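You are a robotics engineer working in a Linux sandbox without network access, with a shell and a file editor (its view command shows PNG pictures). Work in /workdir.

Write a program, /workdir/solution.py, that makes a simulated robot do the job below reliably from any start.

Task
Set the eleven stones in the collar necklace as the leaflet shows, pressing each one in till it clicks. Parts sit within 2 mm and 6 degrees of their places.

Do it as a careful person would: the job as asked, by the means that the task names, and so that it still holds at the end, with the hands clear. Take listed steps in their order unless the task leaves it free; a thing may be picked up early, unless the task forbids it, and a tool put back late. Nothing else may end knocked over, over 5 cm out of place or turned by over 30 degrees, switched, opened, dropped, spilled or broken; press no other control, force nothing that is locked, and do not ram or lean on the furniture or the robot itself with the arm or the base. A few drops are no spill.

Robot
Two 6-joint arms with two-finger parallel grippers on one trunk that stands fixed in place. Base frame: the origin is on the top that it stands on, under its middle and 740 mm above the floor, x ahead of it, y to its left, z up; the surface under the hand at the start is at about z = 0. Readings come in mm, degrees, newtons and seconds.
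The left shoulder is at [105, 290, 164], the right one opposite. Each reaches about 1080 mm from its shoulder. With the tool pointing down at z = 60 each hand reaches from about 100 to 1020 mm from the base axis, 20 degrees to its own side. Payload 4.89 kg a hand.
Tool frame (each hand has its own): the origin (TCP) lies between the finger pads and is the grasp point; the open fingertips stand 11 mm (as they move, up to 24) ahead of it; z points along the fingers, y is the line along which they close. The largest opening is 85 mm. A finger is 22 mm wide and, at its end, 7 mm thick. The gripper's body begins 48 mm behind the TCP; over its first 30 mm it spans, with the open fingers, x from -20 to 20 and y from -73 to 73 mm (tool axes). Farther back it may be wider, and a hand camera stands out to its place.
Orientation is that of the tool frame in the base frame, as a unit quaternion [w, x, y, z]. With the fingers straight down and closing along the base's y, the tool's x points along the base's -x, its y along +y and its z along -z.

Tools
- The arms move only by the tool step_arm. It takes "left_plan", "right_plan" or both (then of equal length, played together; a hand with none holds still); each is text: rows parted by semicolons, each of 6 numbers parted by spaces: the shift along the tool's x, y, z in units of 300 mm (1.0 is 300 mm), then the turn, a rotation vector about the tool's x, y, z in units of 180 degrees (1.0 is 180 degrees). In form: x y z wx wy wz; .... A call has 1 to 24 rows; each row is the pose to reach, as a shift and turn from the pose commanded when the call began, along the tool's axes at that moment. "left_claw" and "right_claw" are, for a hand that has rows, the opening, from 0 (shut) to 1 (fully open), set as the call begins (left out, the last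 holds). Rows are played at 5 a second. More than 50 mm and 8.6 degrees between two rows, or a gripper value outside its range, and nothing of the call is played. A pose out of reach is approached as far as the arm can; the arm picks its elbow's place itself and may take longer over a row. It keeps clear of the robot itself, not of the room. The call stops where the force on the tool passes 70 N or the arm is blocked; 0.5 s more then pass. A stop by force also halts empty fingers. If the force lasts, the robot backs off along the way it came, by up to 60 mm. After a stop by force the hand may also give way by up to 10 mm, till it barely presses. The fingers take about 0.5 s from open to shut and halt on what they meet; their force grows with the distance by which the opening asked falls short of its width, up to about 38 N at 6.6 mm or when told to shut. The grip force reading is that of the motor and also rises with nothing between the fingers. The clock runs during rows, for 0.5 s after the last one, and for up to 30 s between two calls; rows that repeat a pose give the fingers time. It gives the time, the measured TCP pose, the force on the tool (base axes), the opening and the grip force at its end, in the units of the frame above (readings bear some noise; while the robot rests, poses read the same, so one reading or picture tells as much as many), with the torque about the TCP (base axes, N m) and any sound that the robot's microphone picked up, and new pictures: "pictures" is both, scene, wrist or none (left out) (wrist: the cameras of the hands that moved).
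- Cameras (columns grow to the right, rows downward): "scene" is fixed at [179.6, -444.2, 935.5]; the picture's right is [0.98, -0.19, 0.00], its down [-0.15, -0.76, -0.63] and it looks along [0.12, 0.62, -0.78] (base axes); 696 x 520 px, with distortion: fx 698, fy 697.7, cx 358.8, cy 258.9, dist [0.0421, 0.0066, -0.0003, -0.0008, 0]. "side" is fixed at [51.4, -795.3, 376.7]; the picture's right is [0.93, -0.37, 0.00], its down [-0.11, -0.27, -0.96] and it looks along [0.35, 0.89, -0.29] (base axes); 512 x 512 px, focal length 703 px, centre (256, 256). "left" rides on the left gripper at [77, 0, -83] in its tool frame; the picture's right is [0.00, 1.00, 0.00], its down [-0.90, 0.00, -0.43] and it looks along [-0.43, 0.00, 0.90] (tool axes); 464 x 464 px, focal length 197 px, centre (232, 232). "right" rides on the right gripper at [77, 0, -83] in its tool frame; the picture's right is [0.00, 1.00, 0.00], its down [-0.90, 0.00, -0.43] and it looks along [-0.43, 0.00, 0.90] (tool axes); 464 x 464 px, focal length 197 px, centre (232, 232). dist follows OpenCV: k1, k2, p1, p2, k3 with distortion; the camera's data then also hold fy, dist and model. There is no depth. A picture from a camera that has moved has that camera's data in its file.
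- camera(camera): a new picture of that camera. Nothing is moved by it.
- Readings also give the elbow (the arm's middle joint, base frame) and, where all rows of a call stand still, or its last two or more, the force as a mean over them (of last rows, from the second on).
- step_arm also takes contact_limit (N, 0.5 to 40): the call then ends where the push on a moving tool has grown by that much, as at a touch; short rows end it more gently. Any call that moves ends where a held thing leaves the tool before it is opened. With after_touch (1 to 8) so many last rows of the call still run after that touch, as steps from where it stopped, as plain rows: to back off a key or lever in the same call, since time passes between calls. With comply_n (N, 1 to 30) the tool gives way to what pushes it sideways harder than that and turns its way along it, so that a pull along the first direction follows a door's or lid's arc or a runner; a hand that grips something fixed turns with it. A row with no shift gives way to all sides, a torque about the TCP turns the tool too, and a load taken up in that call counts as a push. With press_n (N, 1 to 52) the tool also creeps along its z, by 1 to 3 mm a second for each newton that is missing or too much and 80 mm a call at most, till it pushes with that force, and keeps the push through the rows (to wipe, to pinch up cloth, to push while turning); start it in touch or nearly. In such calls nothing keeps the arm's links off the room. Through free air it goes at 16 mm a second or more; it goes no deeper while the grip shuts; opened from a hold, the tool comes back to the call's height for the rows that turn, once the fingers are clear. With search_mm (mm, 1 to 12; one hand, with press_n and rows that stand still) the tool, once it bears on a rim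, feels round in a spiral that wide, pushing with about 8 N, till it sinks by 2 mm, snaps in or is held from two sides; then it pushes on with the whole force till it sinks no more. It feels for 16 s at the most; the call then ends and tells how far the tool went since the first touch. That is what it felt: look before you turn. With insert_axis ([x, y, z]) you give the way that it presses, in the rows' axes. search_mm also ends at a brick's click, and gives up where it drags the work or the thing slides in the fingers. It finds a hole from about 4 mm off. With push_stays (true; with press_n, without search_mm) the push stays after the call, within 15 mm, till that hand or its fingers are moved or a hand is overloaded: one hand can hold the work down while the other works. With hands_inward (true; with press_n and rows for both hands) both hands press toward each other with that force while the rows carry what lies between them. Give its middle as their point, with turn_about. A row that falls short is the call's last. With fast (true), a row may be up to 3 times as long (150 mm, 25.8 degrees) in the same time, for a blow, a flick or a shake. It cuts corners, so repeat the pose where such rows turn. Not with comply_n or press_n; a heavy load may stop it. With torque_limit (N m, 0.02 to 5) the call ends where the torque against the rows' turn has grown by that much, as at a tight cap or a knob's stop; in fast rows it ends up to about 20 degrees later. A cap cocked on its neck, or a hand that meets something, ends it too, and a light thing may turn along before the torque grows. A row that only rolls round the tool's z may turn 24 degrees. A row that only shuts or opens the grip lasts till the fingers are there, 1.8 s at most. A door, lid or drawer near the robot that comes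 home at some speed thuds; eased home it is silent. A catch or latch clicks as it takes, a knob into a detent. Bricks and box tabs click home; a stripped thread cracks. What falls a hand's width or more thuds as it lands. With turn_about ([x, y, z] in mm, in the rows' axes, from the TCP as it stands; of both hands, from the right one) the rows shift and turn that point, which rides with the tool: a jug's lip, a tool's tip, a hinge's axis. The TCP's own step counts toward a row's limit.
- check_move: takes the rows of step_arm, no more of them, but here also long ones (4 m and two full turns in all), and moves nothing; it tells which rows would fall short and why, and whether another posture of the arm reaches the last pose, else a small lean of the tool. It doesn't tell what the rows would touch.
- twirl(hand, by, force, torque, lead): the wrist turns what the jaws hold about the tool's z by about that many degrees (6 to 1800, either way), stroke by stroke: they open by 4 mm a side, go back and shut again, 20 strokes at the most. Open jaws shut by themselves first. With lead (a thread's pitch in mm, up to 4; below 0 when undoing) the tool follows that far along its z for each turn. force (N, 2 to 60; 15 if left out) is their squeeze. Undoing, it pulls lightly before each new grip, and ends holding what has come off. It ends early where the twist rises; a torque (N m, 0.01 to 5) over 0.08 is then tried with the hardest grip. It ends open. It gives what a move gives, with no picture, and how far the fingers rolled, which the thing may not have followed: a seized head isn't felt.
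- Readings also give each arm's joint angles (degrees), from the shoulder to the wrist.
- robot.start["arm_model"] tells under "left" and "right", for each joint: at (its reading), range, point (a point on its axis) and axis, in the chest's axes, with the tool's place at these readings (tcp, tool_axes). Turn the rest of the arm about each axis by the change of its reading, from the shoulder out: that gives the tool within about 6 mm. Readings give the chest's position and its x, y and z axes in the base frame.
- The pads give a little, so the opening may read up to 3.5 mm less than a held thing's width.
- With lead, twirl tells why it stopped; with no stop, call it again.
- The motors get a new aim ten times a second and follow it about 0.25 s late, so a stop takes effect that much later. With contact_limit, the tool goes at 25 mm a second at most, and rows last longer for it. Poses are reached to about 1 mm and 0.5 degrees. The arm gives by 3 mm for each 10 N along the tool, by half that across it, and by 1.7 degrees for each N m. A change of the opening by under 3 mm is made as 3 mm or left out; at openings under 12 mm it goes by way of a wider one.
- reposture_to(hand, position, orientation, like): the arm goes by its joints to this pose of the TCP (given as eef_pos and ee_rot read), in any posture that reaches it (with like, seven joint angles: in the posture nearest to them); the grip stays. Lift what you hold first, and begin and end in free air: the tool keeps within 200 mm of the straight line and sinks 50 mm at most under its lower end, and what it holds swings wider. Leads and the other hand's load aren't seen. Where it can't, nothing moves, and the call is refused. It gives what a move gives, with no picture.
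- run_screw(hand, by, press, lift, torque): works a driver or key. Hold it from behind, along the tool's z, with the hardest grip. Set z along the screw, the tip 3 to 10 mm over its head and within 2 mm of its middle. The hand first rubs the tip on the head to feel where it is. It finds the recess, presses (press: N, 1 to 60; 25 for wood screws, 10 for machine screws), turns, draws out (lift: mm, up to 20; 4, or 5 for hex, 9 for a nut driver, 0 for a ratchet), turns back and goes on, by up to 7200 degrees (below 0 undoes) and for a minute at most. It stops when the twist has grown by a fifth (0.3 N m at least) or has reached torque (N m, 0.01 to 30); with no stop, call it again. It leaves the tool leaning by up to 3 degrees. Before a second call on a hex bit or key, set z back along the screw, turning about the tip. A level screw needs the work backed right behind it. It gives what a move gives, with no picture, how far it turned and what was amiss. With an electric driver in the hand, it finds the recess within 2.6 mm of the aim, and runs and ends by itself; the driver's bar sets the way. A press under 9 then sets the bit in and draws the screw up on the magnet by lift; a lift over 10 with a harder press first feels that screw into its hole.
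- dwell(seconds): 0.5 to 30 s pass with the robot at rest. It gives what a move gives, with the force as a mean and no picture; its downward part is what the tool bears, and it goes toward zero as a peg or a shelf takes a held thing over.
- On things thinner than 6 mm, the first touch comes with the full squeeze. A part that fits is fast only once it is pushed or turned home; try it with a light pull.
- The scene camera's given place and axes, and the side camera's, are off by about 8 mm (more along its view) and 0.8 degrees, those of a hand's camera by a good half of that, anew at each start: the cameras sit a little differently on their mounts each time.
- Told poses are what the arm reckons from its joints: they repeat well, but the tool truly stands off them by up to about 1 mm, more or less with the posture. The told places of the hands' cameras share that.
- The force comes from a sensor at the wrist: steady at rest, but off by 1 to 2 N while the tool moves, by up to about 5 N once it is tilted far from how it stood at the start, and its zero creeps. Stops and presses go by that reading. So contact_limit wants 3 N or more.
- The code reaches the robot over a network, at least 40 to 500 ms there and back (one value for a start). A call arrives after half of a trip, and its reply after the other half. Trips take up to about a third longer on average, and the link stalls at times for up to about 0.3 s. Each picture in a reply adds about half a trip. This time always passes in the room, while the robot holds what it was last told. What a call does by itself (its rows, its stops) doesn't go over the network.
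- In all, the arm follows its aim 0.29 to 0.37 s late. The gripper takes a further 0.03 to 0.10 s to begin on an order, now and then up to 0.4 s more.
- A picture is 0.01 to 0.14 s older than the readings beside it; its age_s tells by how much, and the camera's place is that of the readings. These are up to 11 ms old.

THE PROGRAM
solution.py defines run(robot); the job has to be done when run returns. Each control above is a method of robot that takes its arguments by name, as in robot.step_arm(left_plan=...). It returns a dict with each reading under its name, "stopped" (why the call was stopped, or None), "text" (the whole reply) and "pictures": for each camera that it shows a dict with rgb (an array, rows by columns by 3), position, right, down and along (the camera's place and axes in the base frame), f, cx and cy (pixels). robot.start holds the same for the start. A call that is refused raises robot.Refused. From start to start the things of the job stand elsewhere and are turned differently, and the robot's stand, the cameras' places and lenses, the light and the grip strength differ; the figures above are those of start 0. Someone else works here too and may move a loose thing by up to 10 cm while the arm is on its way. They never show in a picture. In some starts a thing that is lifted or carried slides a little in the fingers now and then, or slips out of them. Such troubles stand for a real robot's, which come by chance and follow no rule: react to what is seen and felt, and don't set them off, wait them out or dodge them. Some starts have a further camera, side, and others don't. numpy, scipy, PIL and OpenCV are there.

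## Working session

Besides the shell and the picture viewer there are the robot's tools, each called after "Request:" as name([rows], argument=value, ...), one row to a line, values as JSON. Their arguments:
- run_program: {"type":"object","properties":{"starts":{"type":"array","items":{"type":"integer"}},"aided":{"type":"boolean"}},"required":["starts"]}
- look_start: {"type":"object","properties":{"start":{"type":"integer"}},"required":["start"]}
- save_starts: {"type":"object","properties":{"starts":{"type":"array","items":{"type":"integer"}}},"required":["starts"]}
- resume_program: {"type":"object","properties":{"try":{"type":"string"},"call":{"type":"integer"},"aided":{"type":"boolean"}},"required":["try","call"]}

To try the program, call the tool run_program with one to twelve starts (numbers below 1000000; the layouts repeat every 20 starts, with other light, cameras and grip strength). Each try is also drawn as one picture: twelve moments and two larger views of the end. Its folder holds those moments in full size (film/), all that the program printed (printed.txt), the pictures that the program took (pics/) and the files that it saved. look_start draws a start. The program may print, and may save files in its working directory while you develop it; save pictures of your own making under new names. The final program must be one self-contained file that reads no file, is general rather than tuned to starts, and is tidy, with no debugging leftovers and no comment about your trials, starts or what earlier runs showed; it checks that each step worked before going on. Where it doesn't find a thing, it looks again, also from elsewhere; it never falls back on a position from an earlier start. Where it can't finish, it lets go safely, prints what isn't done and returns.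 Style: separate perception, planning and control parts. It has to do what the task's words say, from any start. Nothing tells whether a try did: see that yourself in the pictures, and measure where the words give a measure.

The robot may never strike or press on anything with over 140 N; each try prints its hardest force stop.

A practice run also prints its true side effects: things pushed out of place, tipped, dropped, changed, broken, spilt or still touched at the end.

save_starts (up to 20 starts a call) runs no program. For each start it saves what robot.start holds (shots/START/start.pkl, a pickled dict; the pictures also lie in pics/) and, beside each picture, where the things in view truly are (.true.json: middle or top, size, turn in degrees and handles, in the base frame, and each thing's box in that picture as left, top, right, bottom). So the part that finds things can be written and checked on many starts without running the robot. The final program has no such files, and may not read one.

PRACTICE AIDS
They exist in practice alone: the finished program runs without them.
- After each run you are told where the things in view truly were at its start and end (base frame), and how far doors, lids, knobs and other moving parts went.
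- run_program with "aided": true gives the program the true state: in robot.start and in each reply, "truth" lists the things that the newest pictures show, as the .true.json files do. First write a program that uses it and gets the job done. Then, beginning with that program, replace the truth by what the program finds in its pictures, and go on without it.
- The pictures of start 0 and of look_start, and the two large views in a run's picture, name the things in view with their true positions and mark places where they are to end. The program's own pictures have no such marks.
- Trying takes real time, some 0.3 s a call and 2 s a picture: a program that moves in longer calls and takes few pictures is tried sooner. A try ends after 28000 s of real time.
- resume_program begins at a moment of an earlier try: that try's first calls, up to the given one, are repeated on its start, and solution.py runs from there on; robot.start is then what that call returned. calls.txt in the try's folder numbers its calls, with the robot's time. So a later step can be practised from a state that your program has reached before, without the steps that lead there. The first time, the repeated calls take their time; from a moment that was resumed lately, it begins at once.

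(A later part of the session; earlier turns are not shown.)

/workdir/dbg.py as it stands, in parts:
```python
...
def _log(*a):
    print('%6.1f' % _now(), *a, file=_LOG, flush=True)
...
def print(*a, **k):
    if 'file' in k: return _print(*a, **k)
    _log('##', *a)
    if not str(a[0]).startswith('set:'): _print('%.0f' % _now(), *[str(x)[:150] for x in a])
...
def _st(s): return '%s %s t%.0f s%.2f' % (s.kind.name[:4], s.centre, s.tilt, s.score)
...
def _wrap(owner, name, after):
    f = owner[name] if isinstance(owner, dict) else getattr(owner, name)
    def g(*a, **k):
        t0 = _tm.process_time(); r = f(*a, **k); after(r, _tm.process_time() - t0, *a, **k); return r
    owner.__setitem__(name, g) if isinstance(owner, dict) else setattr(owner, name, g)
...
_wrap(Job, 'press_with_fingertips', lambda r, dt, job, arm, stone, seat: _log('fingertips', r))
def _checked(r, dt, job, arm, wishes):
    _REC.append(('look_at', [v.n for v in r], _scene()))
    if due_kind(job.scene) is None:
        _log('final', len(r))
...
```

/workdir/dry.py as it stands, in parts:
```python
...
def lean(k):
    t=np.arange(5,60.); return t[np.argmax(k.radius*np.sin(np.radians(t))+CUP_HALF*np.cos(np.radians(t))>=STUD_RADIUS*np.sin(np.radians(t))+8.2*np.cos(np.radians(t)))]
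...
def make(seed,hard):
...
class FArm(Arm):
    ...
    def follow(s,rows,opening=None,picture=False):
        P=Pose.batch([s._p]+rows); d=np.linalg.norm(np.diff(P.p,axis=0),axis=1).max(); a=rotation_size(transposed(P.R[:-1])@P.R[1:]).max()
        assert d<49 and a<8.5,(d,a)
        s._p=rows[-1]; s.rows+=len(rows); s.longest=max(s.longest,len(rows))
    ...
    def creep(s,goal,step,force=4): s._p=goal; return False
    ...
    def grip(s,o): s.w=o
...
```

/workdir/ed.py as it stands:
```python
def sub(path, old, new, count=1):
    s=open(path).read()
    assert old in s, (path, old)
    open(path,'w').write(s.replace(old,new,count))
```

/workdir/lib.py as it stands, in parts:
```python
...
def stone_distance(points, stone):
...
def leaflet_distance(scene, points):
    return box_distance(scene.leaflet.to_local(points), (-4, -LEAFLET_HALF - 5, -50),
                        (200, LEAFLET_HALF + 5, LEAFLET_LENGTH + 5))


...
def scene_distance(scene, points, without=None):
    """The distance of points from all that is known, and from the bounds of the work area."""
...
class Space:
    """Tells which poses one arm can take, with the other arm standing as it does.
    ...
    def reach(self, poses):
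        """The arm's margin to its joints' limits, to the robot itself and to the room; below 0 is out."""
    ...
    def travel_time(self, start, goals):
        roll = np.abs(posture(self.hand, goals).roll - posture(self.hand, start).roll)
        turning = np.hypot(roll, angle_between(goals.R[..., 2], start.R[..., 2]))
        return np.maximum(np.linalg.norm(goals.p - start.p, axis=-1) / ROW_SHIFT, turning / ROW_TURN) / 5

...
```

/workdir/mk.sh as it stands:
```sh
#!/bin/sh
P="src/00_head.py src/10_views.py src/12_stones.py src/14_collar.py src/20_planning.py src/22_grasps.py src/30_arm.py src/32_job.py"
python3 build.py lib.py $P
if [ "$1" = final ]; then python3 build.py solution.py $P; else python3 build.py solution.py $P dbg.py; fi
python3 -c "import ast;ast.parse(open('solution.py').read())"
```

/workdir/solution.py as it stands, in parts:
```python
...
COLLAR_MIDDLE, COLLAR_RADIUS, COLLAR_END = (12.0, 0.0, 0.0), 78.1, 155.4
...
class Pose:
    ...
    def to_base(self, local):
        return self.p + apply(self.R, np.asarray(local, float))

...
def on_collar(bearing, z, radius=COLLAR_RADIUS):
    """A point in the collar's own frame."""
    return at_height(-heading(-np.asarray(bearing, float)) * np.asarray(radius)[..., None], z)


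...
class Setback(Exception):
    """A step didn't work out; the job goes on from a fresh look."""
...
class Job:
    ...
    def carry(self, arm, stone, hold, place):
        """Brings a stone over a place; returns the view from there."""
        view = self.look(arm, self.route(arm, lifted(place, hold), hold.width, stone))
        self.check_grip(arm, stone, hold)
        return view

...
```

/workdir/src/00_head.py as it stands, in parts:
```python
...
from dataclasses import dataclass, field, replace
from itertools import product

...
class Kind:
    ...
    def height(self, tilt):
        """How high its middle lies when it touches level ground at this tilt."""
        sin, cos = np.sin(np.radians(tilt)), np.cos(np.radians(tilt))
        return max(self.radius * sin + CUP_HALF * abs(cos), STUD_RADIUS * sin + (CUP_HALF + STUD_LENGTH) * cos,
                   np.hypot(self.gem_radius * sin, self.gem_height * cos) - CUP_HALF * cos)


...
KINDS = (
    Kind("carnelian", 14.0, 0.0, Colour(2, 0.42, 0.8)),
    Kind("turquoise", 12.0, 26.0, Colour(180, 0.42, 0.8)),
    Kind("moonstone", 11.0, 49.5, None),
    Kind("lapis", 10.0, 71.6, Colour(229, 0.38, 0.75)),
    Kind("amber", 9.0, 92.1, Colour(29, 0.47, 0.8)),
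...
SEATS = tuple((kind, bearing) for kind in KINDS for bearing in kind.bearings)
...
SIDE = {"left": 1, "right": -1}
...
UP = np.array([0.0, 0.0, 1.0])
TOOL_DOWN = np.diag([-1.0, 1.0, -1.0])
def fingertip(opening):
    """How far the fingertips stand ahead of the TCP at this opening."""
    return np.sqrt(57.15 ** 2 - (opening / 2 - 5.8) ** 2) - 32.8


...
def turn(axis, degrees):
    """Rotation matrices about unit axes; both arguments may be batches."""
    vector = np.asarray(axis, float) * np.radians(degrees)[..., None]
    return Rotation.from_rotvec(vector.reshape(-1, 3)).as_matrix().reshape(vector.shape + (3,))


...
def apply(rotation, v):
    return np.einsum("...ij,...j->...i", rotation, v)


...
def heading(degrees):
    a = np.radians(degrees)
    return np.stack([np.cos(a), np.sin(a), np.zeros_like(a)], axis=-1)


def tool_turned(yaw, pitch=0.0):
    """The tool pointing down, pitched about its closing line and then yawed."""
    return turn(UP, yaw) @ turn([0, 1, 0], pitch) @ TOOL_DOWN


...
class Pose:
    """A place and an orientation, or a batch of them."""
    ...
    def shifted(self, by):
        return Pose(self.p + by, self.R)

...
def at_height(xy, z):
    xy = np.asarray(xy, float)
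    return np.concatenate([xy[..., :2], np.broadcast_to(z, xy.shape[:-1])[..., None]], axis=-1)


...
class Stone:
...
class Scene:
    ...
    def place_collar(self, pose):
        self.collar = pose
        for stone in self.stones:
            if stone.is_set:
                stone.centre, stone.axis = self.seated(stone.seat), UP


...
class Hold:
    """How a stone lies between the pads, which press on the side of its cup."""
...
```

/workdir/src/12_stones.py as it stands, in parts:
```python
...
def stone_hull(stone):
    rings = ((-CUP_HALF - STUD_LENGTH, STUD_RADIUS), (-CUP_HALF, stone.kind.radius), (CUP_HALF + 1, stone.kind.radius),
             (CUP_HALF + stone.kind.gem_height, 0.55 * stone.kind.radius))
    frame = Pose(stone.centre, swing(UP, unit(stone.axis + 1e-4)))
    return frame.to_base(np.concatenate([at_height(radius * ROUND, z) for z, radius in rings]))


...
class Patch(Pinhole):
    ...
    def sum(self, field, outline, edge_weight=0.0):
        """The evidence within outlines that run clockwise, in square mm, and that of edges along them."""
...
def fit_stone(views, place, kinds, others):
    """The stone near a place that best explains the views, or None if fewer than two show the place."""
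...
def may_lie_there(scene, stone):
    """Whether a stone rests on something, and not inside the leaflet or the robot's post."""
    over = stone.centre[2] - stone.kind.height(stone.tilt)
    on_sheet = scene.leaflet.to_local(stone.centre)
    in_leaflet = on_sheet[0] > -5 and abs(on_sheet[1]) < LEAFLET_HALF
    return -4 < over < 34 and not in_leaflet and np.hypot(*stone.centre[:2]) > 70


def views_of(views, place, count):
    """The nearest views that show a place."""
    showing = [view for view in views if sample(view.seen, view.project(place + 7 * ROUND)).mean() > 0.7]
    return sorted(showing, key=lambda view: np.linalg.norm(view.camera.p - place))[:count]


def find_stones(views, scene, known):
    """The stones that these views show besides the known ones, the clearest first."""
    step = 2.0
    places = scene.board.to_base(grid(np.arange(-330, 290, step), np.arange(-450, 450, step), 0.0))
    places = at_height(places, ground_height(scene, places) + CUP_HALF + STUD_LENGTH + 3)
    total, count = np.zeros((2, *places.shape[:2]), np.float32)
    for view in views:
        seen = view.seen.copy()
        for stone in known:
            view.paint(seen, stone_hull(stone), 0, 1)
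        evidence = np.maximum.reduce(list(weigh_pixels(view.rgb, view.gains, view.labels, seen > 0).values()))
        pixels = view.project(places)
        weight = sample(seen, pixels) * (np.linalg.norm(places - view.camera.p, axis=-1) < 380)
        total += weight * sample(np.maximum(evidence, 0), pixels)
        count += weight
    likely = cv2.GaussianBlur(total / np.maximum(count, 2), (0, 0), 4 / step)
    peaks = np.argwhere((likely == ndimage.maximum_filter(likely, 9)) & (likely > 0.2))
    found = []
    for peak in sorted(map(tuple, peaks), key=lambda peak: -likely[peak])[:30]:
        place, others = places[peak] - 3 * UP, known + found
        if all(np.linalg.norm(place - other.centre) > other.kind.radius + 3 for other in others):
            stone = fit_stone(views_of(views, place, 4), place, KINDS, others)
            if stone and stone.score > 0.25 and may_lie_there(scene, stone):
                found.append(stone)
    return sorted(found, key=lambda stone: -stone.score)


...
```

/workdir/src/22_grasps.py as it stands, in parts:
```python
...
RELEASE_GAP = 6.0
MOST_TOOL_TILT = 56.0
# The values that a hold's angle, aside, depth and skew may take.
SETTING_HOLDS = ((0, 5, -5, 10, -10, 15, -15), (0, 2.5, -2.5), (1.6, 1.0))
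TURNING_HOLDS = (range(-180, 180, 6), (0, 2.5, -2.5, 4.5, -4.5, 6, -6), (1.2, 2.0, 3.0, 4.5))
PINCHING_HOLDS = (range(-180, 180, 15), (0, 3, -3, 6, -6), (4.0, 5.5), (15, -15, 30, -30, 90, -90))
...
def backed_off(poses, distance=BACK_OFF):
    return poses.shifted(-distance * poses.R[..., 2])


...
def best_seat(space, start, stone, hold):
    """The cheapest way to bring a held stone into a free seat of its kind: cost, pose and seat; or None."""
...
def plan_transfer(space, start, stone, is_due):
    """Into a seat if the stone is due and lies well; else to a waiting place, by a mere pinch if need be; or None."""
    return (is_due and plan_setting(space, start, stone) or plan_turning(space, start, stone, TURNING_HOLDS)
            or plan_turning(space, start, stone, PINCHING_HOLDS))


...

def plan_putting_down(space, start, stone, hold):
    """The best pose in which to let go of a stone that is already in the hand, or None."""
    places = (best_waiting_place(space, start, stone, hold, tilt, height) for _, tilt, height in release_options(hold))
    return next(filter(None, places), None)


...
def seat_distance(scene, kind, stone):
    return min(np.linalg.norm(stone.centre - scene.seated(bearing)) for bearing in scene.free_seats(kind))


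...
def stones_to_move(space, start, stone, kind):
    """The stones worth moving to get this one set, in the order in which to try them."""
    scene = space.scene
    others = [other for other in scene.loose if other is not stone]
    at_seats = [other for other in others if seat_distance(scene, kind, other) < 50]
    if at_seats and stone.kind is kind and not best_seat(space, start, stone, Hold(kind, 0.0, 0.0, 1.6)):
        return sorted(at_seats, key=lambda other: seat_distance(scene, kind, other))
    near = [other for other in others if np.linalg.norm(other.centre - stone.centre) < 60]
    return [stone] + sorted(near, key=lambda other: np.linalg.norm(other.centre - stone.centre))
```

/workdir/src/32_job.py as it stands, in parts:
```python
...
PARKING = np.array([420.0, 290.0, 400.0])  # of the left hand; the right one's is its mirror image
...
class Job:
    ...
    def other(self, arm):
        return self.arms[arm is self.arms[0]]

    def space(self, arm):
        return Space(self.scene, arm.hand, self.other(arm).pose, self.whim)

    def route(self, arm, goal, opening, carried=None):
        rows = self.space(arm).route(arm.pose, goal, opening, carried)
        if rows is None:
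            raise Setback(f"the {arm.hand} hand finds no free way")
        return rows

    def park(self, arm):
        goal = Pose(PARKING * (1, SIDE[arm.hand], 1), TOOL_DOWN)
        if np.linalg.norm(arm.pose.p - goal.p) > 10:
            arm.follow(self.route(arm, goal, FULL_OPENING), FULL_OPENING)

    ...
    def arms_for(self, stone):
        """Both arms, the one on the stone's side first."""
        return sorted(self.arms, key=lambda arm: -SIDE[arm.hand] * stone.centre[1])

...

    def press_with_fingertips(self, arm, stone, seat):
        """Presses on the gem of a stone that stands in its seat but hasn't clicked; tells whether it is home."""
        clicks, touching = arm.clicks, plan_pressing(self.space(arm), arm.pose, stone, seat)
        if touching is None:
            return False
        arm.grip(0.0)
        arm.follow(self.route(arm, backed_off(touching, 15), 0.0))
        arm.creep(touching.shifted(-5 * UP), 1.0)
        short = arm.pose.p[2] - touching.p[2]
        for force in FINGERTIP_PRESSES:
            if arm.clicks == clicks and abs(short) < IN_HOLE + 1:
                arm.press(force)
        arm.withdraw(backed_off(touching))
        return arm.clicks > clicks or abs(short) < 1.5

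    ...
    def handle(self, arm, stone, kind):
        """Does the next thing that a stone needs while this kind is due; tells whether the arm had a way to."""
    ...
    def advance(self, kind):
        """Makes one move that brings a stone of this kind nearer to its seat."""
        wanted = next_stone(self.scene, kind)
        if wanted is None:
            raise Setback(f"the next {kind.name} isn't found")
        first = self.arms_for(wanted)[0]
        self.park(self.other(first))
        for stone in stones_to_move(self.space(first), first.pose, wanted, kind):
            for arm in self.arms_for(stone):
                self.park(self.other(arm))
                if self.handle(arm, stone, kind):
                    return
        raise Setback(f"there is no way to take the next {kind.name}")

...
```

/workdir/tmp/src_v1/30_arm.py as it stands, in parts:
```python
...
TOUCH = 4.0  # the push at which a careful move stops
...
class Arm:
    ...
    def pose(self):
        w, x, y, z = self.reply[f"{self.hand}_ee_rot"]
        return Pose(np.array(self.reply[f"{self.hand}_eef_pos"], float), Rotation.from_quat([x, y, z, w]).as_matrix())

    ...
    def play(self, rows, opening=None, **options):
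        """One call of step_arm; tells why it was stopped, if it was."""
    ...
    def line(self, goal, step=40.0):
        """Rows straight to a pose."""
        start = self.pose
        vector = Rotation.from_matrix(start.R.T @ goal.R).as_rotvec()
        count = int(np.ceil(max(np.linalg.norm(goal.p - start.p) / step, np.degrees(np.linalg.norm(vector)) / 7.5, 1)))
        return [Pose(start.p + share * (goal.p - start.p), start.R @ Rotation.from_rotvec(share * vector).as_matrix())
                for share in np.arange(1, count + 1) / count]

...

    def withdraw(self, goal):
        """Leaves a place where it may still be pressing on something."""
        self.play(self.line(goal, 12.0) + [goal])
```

View /workdir/tmp/m.png

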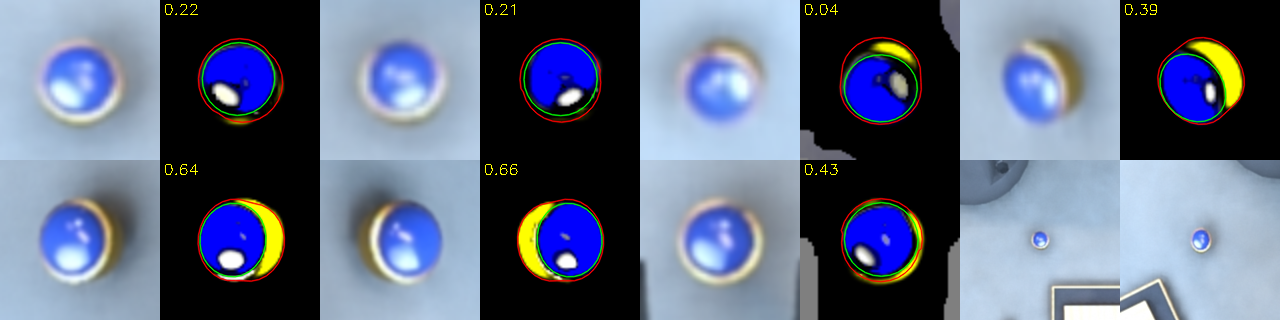

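```bash
cd /workdir && cp -r src tmp/src_v2 && python3 - <<'E'
from ed import sub
S='src/12_stones.py'
sub(S,'''    """The stones that these views show besides the known ones, the clearest first."""
    step = 2.0
''','''    """The stones that these views show besides the known ones, the clearest first; faint ones if some are missing."""
    def is_new(place):
        return all(np.linalg.norm(place - other.centre) > other.kind.radius + 3 for other in known + found)

    step = 2.0
''')
sub(S,'''    found = []
    for peak in sorted(map(tuple, peaks), key=lambda peak: -likely[peak])[:30]:
        place, others = places[peak] - 3 * UP, known + found
        if all(np.linalg.norm(place - other.centre) > other.kind.radius + 3 for other in others):
            stone = fit_stone(views_of(views, place, 4), place, KINDS, others)
            if stone and stone.score > 0.25 and may_lie_there(scene, stone):
                found.append(stone)
''','''    found, faint = [], []
    for peak in sorted(map(tuple, peaks), key=lambda peak: -likely[peak])[:30]:
        place = places[peak] - 3 * UP
        stone = is_new(place) and fit_stone(views_of(views, place, 4), place, KINDS, known + found)
        if stone and stone.score > 0.12 and may_lie_there(scene, stone):
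            (found if stone.score > 0.25 else faint).append(stone)
    for stone in sorted(faint, key=lambda stone: -stone.score):
        if len(known + found) < len(SEATS) and is_new(stone.centre):
            found.append(stone)
''')
G='src/22_grasps.py'
sub(G,'''def plan_putting_down(''','''def plan_dragging(space, start, stone):
    """The pose in which the shut fingertips touch a stone's top, and the shift that drags it clear; or None."""
    scene, hull = space.scene, stone_hull(stone)
    top = hull[hull[:, 2] > hull[:, 2].max() - 0.5].mean(axis=0)
    shifts = DRAG_LENGTH * heading(np.arange(0.0, 360, 15))
    swept = hull + np.linspace(0.2, 1, 5)[:, None, None, None] * shifts[:, None]
    blocked = np.maximum(-scene_distance(scene, swept, stone).min(axis=2), 0).sum(axis=0)
    ends = stone.centre + shifts
    room = np.min([leaflet_distance(scene, ends)] + [stone_distance(ends, it) for it in scene.others(stone)], axis=0)
    table = np.array(list(product(np.arange(0.0, 360, 15), (0, 4, -4, 8, -8), (0, 4, -4))))
    R = tool_turned(table[:, 0])
    poses = Pose(top - apply(R, at_height(table[:, 1:], fingertip(0.0))), R)
    for shift in shifts[np.argsort(blocked - np.minimum(room, 40) / 5)[:6]]:
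        stops = [poses.shifted(share * shift) for share in (0.0, 0.5, 1.0)]
        clearance = np.min([space.clearance(stop, 0.0, stone) for stop in stops], axis=0)
        free = (clearance > 0.5) & (np.min([space.reach(stop) for stop in stops], axis=0) > 0)
        if free.any():
            cost = np.abs(table[:, 1:]) @ (0.1, 0.2) - np.minimum(clearance, 3) + space.travel_time(start, poses) / 6
            return poses[free][np.argmin(cost[free])], shift
    return None


def plan_putting_down(''')
sub(G,'''MOST_TOOL_TILT = 56.0
''','''MOST_TOOL_TILT = 56.0
FINGER_ROOM = 10.0  # between two stones, for a finger to pass
DRAG_LENGTH = 22.0
''')
sub(G,'''    """The stones worth moving to get this one set, in the order in which to try them."""
    scene = space.scene
    others = [other for other in scene.loose if other is not stone]
    at_seats = [other for other in others if seat_distance(scene, kind, other) < 50]
    if at_seats and stone.kind is kind and not best_seat(space, start, stone, Hold(kind, 0.0, 0.0, 1.6)):
        return sorted(at_seats, key=lambda other: seat_distance(scene, kind, other))
    near = [other for other in others if np.linalg.norm(other.centre - stone.centre) < 60]
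    return [stone] + sorted(near, key=lambda other: np.linalg.norm(other.centre - stone.centre))
''','''    """The stones worth moving to get this one set, in the order in which to try them.

    Those come first that block a seat, or that would be hemmed in once it is filled.
    """
    def seat_gap(other):
        return seat_distance(space.scene, kind, other) - kind.radius - other.kind.radius

    others = sorted((other for other in space.scene.loose if other is not stone), key=seat_gap)
    at_seats = [other for other in others if seat_gap(other) < 30]
    if at_seats and stone.kind is kind and not best_seat(space, start, stone, Hold(kind, 0.0, 0.0, 1.6)):
        return at_seats
    hemmed_in = [other for other in at_seats if seat_gap(other) < FINGER_ROOM]
    near = [other for other in others if other not in hemmed_in and np.linalg.norm(other.centre - stone.centre) < 45]
    return hemmed_in + [stone] + sorted(near, key=lambda other: np.linalg.norm(other.centre - stone.centre))
''')
A='src/30_arm.py'
sub(A,'''    def withdraw(self, goal):''','''    def wipe(self, shift):
        """Moves sideways while it keeps a light push on what is under it."""
        self.play(self.line(self.pose.shifted(shift), 1.5), press_n=TOUCH)

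    def withdraw(self, goal):''')
J='src/32_job.py'
sub(J,'''    def press_with_fingertips(self, arm, stone, seat):''','''    def touch_with_fingertips(self, arm, touching):
        """Comes down with the fingers shut to where they should touch; tells whether they met something."""
        arm.grip(0.0)
        arm.follow(self.route(arm, backed_off(touching, 15), 0.0))
        return arm.creep(touching.shifted(-5 * UP), 1.0)

    def drag(self, arm, stone):
        """Drags a stone that can't be gripped into the open; tells whether the arm had a way to."""
        plan = plan_dragging(self.space(arm), arm.pose, stone)
        if plan is None:
            return False
        touching, shift = plan
        if self.touch_with_fingertips(arm, touching):
            arm.wipe(shift)
            stone.centre = stone.centre + shift
        arm.withdraw(backed_off(arm.pose))
        return True

    def press_with_fingertips(self, arm, stone, seat):''')
sub(J,'''        if touching is None:
            return False
        arm.grip(0.0)
        arm.follow(self.route(arm, backed_off(touching, 15), 0.0))
        arm.creep(touching.shifted(-5 * UP), 1.0)
''','''        if touching is None:
            return False
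        self.touch_with_fingertips(arm, touching)
''')
sub(J,'''        for stone in stones_to_move(self.space(first), first.pose, wanted, kind):
            for arm in self.arms_for(stone):
                self.park(self.other(arm))
                if self.handle(arm, stone, kind):
                    return
''','''        stones = stones_to_move(self.space(first), first.pose, wanted, kind)
        for move, stone in product((partial(self.handle, kind=kind), self.drag), stones):
            for arm in self.arms_for(stone):
                self.park(self.other(arm))
                if move(arm, stone):
                    return
''')
sub('src/00_head.py','from itertools import product','from functools import partial\nfrom itertools import product')
sub('dbg.py',"def _checked(","_wrap(_G, 'plan_dragging', lambda r, dt, space, start, stone: _log('drag', space.hand, '%.1fs' % dt, _st(stone), r and (r[0].p, r[0].yaw, r[1])))\ndef _checked(")
E
./mk.sh; awk 'length>120{print FILENAME": "FNR": "length}' src/*.py
cat > nook.py <<'E'
"""Stones dropped next to set ones: is there a grasp, or a drag?"""
import os; os.environ['OMP_NUM_THREADS']=os.environ['OPENBLAS_NUM_THREADS']='1'
from dry import *
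def scene(seed):
    r=np.random.default_rng(seed); sc=make(0,0); n=r.integers(2,11)
    sc.stones=[Stone(k,np.zeros(3),UP,seat=b) for k,b in SEATS[:n]]; sc.place_collar(sc.collar); k=SEATS[n][0]
    while True:
        u=r.random(); t=0 if u<.3 else lean(k) if u<.5 else r.uniform(84,96) if u<.75 else 179
        c=sc.stones[r.integers(n)].centre+heading(r.uniform(0,360))*r.uniform(15,30); s=Stone(k,c,apply(turn(heading(r.uniform(0,360)),t),UP),score=.8)
        for z in np.arange(12+k.height(t),16+k.height(t),0.5):
            s.centre=at_height(c,z); H=stone_hull(s); H=np.vstack([H,(H+s.centre)/2,s.centre])
            if scene_distance(sc,H).min()>-0.4:
                if min(stone_distance(H,o).min() for o in sc.stones)<2.5: sc.stones.append(s); return sc,s
                break
for seed in range(int(sys.argv[1]),int(sys.argv[2])):
    sc,s=scene(seed); out=[]
    for f in (lambda sp,p:plan_transfer(sp,p,s,True),lambda sp,p:plan_dragging(sp,p,s)):
        for h in SIDE:
            P=lambda h:Pose(PARKING*(1,SIDE[h],1),TOOL_DOWN)
            r=f(Space(sc,h,P('left' if h=='right' else 'right')),P(h))
            if r: break
        out.append(r)
    H=stone_hull(s)
    print(seed,s.kind.name[:4],'t%d'%s.tilt,'gaps',np.sort([stone_distance(H,o).min() for o in sc.others(s)])[:2],'grasp',out[0] and ('seat' if out[0].seat is not None else 'pinch' if out[0].hold.skew else 'turn'),'drag',out[1] and out[1][1][:2],flush=True)
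E
(timeout 500 python3 nook.py 0 40 > tmp/n1.txt 2>&1 &); timeout 500 python3 nook.py 40 80 > tmp/n2.txt 2>&1; sleep 5; cat tmp/n1.txt tmp/n2.txt | grep -c .; cat tmp/n1.txt tmp/n2.txt | grep -o "grasp [a-zN]*" | sort | uniq -c;  grep -h "grasp None" tmp/n1.txt tmp/n2.txt; tail -n 2 tmp/n1.txt
```

```text
68
     23 grasp None
      3 grasp pinch
     17 grasp seat
     25 grasp turn
2 jade t95 gaps [0.2 1.9] grasp None drag [-5.7 21.3]
3 jade t95 gaps [1.8 7.3] grasp None drag [  5.7 -21.3]
4 ambe t84 gaps [ 0.8 12.2] grasp None drag [ 19.1 -11. ]
11 moon t84 gaps [0.2 3.4] grasp None drag [21.3 -5.7]
12 ambe t0 gaps [2.4 5.9] grasp None drag [22.  0.]
15 jade t179 gaps [1.5 4.4] grasp None drag [-11.  -19.1]
17 ambe t0 gaps [1.5 3.1] grasp None drag [-11.  -19.1]
18 jade t90 gaps [1.4 5. ] grasp None drag [ 5.7 21.3]
19 ambe t0 gaps [0.5 1.9] grasp None drag [ 19.1 -11. ]
20 jade t36 gaps [1.9 8.6] grasp None drag [21.3  5.7]
24 lapi t27 gaps [0.6 2.2] grasp None drag [-21.3   5.7]
42 turq t22 gaps [0.9 2.2] grasp None drag [21.3 -5.7]
44 ambe t179 gaps [2.2 3.8] grasp None drag [-21.3   5.7]
50 jade t92 gaps [0.4 3.2] grasp None drag [22.  0.]
52 jade t88 gaps [-0.1  4. ] grasp None drag [ -5.7 -21.3]
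56 lapi t179 gaps [-0.1  1.3] grasp None drag [-21.3  -5.7]
63 lapi t179 gaps [-0.2  1.7] grasp None drag [-11.   19.1]
67 jade t0 gaps [0.5 3.4] grasp None drag [-11.   19.1]
70 ambe t87 gaps [1.1 5.4] grasp None drag [15.6 15.6]
71 jade t88 gaps [0.3 3. ] grasp None drag [15.6 15.6]
73 jade t0 gaps [1. 3.] grasp None drag [ 15.6 -15.6]
74 moon t90 gaps [0.8 1.3] grasp None drag [22.  0.]
76 ambe t0 gaps [0.4 6.1] grasp None drag [ 19.1 -11. ]
26 jade t36 gaps [ 2.  10.9] grasp turn drag [21.3 -5.7]
27 turq t22 gaps [ 1.8 37.5] grasp turn drag [-11.  -19.1]
```

```bash
cd /workdir && ./mk.sh && cat > tmp/hack_drop.py <<'E'
FINGER_ROOM = -99.0
_ins = Job.insert; _rng = np.random.default_rng(3); _dropped = []
def _ins2(self, arm, stone, hold, place):
    done = [s for s in self.scene.stones if s.is_set]
    if len(done) >= 3 and len(done) not in _dropped:
        _dropped.append(len(done))
        b = _rng.uniform(min(s.seat for s in done), max(s.seat for s in done))
        spot = self.scene.collar.to_base(on_collar(b, 22.4, COLLAR_RADIUS + _rng.choice([-1, 1]) * _rng.uniform(6, 15)))
        self.carry(arm, stone, hold, place.shifted(spot - place.to_base(hold.centre)))
        arm.follow(arm.line(arm.pose.shifted(-10 * UP))); arm.grip(hold.width + 12); arm.withdraw(arm.pose.shifted(30 * UP))
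        raise Setback('test drop')
    return _ins(self, arm, stone, hold, place)
Job.insert = _ins2
E
cat tmp/hack_drop.py >> solution.py
```

```text
(no output)
```

Request:
run_program(starts=[137,2,6], aided=true)

```text
start 137: the program ran to its end; ended at 1681 s after 634 calls; force stops 0; side effects: none; picture: runs/022_start137/film.png
truly, at the start (base frame, mm): carnelian stone middle [414.0, 249.0, 9.0], turned -55.0 degrees; turquoise stone middle [409.0, -358.0, 9.0], turned 35.0 degrees; turquoise stone middle [222.0, -31.0, 9.0], turned -94.0 degrees; moonstone stone middle [434.0, -224.0, 21.0], turned -151.0 degrees; moonstone stone middle [366.0, -167.0, 20.0], turned 56.0 degrees; lapis stone middle [221.0, -243.0, 8.0], turned 119.0 degrees; lapis stone middle [241.0, 203.0, 8.0], turned 7.0 degrees; amber stone middle [320.0, 205.0, 9.0], turned -180.0 degrees; amber stone middle [277.0, -87.0, 22.0], turned 22.0 degrees; jade stone middle [288.0, -370.0, 8.0], turned 75.0 degrees; jade stone middle [219.0, -91.0, 8.0], turned -9.0 degrees; collar necklace leaflet middle [610.0, -3.0, 133.0], turned -95.0 degrees; setting board middle [355.0, -65.0, 10.0], turned -90.0 degrees; collar necklace middle [357.0, -65.0, 16.0], turned -90.0 degrees
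truly, at the end (base frame, mm): carnelian stone middle [290.0, -66.0, 23.0], turned -114.0 degrees; turquoise stone middle [298.0, -31.0, 23.0], turned -44.0 degrees; turquoise stone middle [299.0, -100.0, 23.0], turned -133.0 degrees; moonstone stone middle [317.0, -6.0, 23.0], turned -115.0 degrees; moonstone stone middle [318.0, -125.0, 23.0], turned 150.0 degrees; lapis stone middle [345.0, -139.0, 22.0], turned -93.0 degrees; lapis stone middle [342.0, 9.0, 22.0], turned -73.0 degrees; amber stone middle [372.0, -142.0, 22.0], turned 71.0 degrees; amber stone middle [370.0, 13.0, 22.0], turned -151.0 degrees; jade stone middle [395.0, 9.0, 22.0], turned -146.0 degrees; jade stone middle [397.0, -137.0, 22.0], turned 150.0 degrees
180 test drop
365 test drop
546 test drop
739 test drop
885 test drop
1115 test drop
1185 the fingers met something on their way to the amber
1380 test drop
1543 the right arm fell short
1681 all eleven stones are set
t 1681 calls 634 views 301 turns 15 cpu 161

start 2: the program ran to its end; ended at 1855 s after 647 calls; force stops 0; side effects: stone orange on the floor; picture: runs/022_start2/film.png
truly, at the start (base frame, mm): carnelian stone middle [213.0, -139.0, 9.0], turned 75.0 degrees; turquoise stone middle [272.0, -97.0, 21.0], turned -126.0 degrees; turquoise stone middle [256.0, -188.0, 21.0], turned -63.0 degrees; moonstone stone middle [238.0, 224.0, 8.0], turned -80.0 degrees; moonstone stone middle [214.0, -78.0, 8.0], turned -121.0 degrees; lapis stone middle [269.0, -371.0, 8.0], turned 126.0 degrees; lapis stone middle [415.0, 203.0, 8.0], turned 175.0 degrees; amber stone middle [193.0, 125.0, 8.0], turned 147.0 degrees; amber stone middle [211.0, -289.0, 8.0], turned -96.0 degrees; jade stone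 middle [251.0, -262.0, 20.0], turned 134.0 degrees; jade stone middle [454.0, -190.0, 20.0], turned 25.0 degrees; collar necklace leaflet middle [603.0, -100.0, 133.0], turned -94.0 degrees; care kit leaflet middle [464.0, -765.0, 133.0], turned -90.0 degrees; setting board middle [355.0, -65.0, 10.0], turned -90.0 degrees; collar necklace middle [357.0, -65.0, 16.0], turned -90.0 degrees; polish bottle middle [245.0, -710.0, 41.0], turned -90.0 degrees
truly, at the end (base frame, mm): carnelian stone middle [290.0, -66.0, 23.0], turned 5.0 degrees; turquoise stone middle [298.0, -100.0, 23.0], turned -122.0 degrees; turquoise stone middle [298.0, -31.0, 23.0], turned -103.0 degrees; moonstone stone middle [317.0, -6.0, 23.0], turned 179.0 degrees; moonstone stone middle [317.0, -125.0, 23.0], turned 5.0 degrees; lapis stone middle [343.0, -139.0, 22.0], turned -85.0 degrees; lapis stone middle [343.0, 8.0, 22.0], turned 94.0 degrees; amber stone middle [370.0, 13.0, 22.0], turned -163.0 degrees; amber stone middle [48.0, 360.0, -731.0], turned 163.0 degrees; jade stone middle [251.0, -262.0, 20.0], turned 134.0 degrees; jade stone middle [454.0, -190.0, 20.0], turned 25.0 degrees; collar necklace leaflet middle [603.0, -100.0, 133.0], turned -94.0 degrees
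173 test drop
294 test drop
442 test drop
626 test drop
817 test drop
908 the next amber isn't found
967 the moonstone isn't where it was
1019 the next amber isn't found
1071 the next amber isn't found
1121 the next amber isn't found
1175 the next amber isn't found
1226 the next amber isn't found
1277 the next amber isn't found
1328 the next amber isn't found
1378 the next amber isn't found
1427 the next amber isn't found
1477 the next amber isn't found
1529 the next amber isn't found
1583 the next amber isn't found
1645 the moonstone isn't where it was
1694 the next amber isn't found
1746 the next amber isn't found
1798 the next amber isn't found
1849 the next amber isn't found
1855 not set: amber, jade, jade
t 1855 calls 647 views 424 turns 5 cpu 139

start 6: the program ran to its end; ended at 1669 s after 607 calls; force stops 0; side effects: none; picture: runs/022_start6/film.png
truly, at the start (base frame, mm): carnelian stone middle [197.0, 64.0, 9.0], turned -172.0 degrees; turquoise stone middle [200.0, -181.0, 9.0], turned 2.0 degrees; turquoise stone middle [435.0, 47.0, 21.0], turned -100.0 degrees; moonstone stone middle [475.0, 206.0, 8.0], turned 51.0 degrees; moonstone stone middle [189.0, -287.0, 8.0], turned 2.0 degrees; lapis stone middle [258.0, -97.0, 20.0], turned -33.0 degrees; lapis stone middle [216.0, -70.0, 8.0], turned 44.0 degrees; amber stone middle [419.0, 229.0, 8.0], turned -2.0 degrees; amber stone middle [453.0, -268.0, 20.0], turned -115.0 degrees; jade stone middle [423.0, -156.0, 20.0], turned -48.0 degrees; jade stone middle [270.0, 225.0, 8.0], turned 81.0 degrees; collar necklace leaflet middle [613.0, -145.0, 133.0], turned -91.0 degrees; setting board middle [355.0, -65.0, 10.0], turned -90.0 degrees; collar necklace middle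 [357.0, -65.0, 16.0], turned -90.0 degrees; care kit leaflet middle [464.0, -765.0, 133.0], turned -90.0 degrees
truly, at the end (base frame, mm): carnelian stone middle [289.0, -65.0, 23.0], turned -152.0 degrees; turquoise stone middle [297.0, -31.0, 23.0], turned 12.0 degrees; turquoise stone middle [297.0, -99.0, 23.0], turned 130.0 degrees; moonstone stone middle [316.0, -124.0, 23.0], turned -114.0 degrees; moonstone stone middle [316.0, -5.0, 23.0], turned 42.0 degrees; lapis stone middle [342.0, 9.0, 22.0], turned 2.0 degrees; lapis stone middle [342.0, -139.0, 22.0], turned 35.0 degrees; amber stone middle [370.0, 13.0, 22.0], turned -32.0 degrees; amber stone middle [370.0, -143.0, 22.0], turned 32.0 degrees; jade stone middle [395.0, -138.0, 22.0], turned 67.0 degrees; jade stone middle [395.0, 8.0, 22.0], turned -49.0 degrees; collar necklace leaflet middle [613.0, -145.0, 133.0], turned -91.0 degrees
198 test drop
355 test drop
500 test drop
690 test drop
877 test drop
1003 the left arm was stopped: stopped in row 7 (left hand): the held thing left the tool; the commanded pose is now the measured one
1128 test drop
1331 test drop
1495 test drop
1669 all eleven stones are set
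t 1669 calls 607 views 289 turns 14 cpu 154
```

```bash
cd /workdir; for s in 137 6 2; do echo == $s; grep -A9 " drag " runs/022_start$s/log.txt | grep -E " drag |None 4|refit|setting|turn " | cut -c1-175; done; echo; grep -B7 -A1 -E "fell short|met something" runs/022_start137/log.txt | cut -c1-190
```

```text
== 137
== 6
== 2

          jade [ 288.5 -370.2    9. ] t0 s0.62 
          jade [218.6 -91.5   7.6] t17 s0.44
1175.7 refit True ambe [226.2 -48.6   9.6] t134 s0.84 [211, 212, 213] TRUE ambe [-0.2 -0.4 -0.6] t137
1175.7 setting right 0.0s None
1175.7 turn right 3.8s hold (-108.0 4.5 3.0 0) gap 10 tilts 26 18 end 90 cost 9.8 seat None
1182.1 refit True ambe [226.1 -48.6   9.5] t136 s0.74 [211, 212, 213, 214] TRUE ambe [-0.1 -0.4 -0.5] t137
1184.8    #452 r lim 4.0  err [3.2 0.8 5.2] z 37.6 F [-0.9, 1.4, 0.7] w 27.9  the force on the tool changed by as much as  
1184.8 ## the fingers met something on their way to the amber
1240.4 collar (array([ 0.2, -0.2,  0. ]), np.float64(-0.1))
--
1506.5    #569 l lim 4.0  err [-0.2 -0.6  4.7] z 42.8 F [-1.0, 0.2, -0.9] w 16.1  the force on the tool changed by as much as  
1522.5 refit True jade [370.3 -63.3  20.4] t32 s0.80 [271, 272, 273] TRUE jade [-0.3  0.3 -0.4] t34
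1522.5 setting right 0.2s hold (-5.0 0.0 1.6 0) gap 10 tilts 27 5 end 0 cost 1.8 seat -111.1
1526.2 refit True jade [370.2 -63.3  20.5] t32 s0.75 [271, 272, 273, 274] TRUE jade [-0.2  0.3 -0.5] t34
1529.0    #577 r lim 4.0  err [ 0.1 -0.5 -0.4] z 42.1 F [-0.2, 1.1, 1.7] w 26.0   
1530.3    #578 r lim 4.0  err [-0.   0.3  0.4] z 41.1 F [-0.4, 0.8, 1.8] w 26.0   
1531.7    #579 r lim None  err [ 0.1 -0.1  0. ] z 41.1 F [0.1, 1.1, 1.6] w 15.6   
1542.6 ## the right arm fell short
1544.7    #583 r lim 4.0  err [-0.2  0.6 51.9] z 61.9 F [0.6, 1.0, 2.2] w 15.6  the force on the tool changed by as much as  
```

```bash
cd /workdir && ls && cat mk.sh && wc -l src/*.py && cat tmp/hack_drop.py
```

```text
a1.py
a10.py
a11.py
a12.py
a13.py
a14.py
a15.py
a2.py
a3.py
a4.py
a5.py
a6.py
a7.py
a8.py
a9.py
ba1.py
build.py
d1.py
dbg.py
devlib.py
dry.py
ds.py
e1.py
e2.py
e3.py
e4.py
e5.py
ed.py
geo.py
lib.py
m1.py
m2.py
map1.py
mk.sh
mont.py
nook.py
pics
rec.py
runs
shots
solution.py
src
start0
t1.py
t2.py
t3.py
t4.py
t5.py
t6.py
t7.py
t8.py
tmp
#!/bin/sh
P="src/00_head.py src/10_views.py src/12_stones.py src/14_collar.py src/20_planning.py src/22_grasps.py src/30_arm.py src/32_job.py"
python3 build.py lib.py $P
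if [ "$1" = final ]; then python3 build.py solution.py $P; else python3 build.py solution.py $P dbg.py; fi
python3 -c "import ast;ast.parse(open('solution.py').read())"
  272 src/00_head.py
  191 src/10_views.py
  325 src/12_stones.py
   68 src/14_collar.py
  261 src/20_planning.py
  272 src/22_grasps.py
   98 src/30_arm.py
  405 src/32_job.py
 1892 total
FINGER_ROOM = -99.0
_ins = Job.insert; _rng = np.random.default_rng(3); _dropped = []
def _ins2(self, arm, stone, hold, place):
    done = [s for s in self.scene.stones if s.is_set]
    if len(done) >= 3 and len(done) not in _dropped:
        _dropped.append(len(done))
        b = _rng.uniform(min(s.seat for s in done), max(s.seat for s in done))
        spot = self.scene.collar.to_base(on_collar(b, 22.4, COLLAR_RADIUS + _rng.choice([-1, 1]) * _rng.uniform(6, 15)))
        self.carry(arm, stone, hold, place.shifted(spot - place.to_base(hold.centre)))
        arm.follow(arm.line(arm.pose.shifted(-10 * UP))); arm.grip(hold.width + 12); arm.withdraw(arm.pose.shifted(30 * UP))
        raise Setback('test drop')
    return _ins(self, arm, stone, hold, place)
Job.insert = _ins2
```

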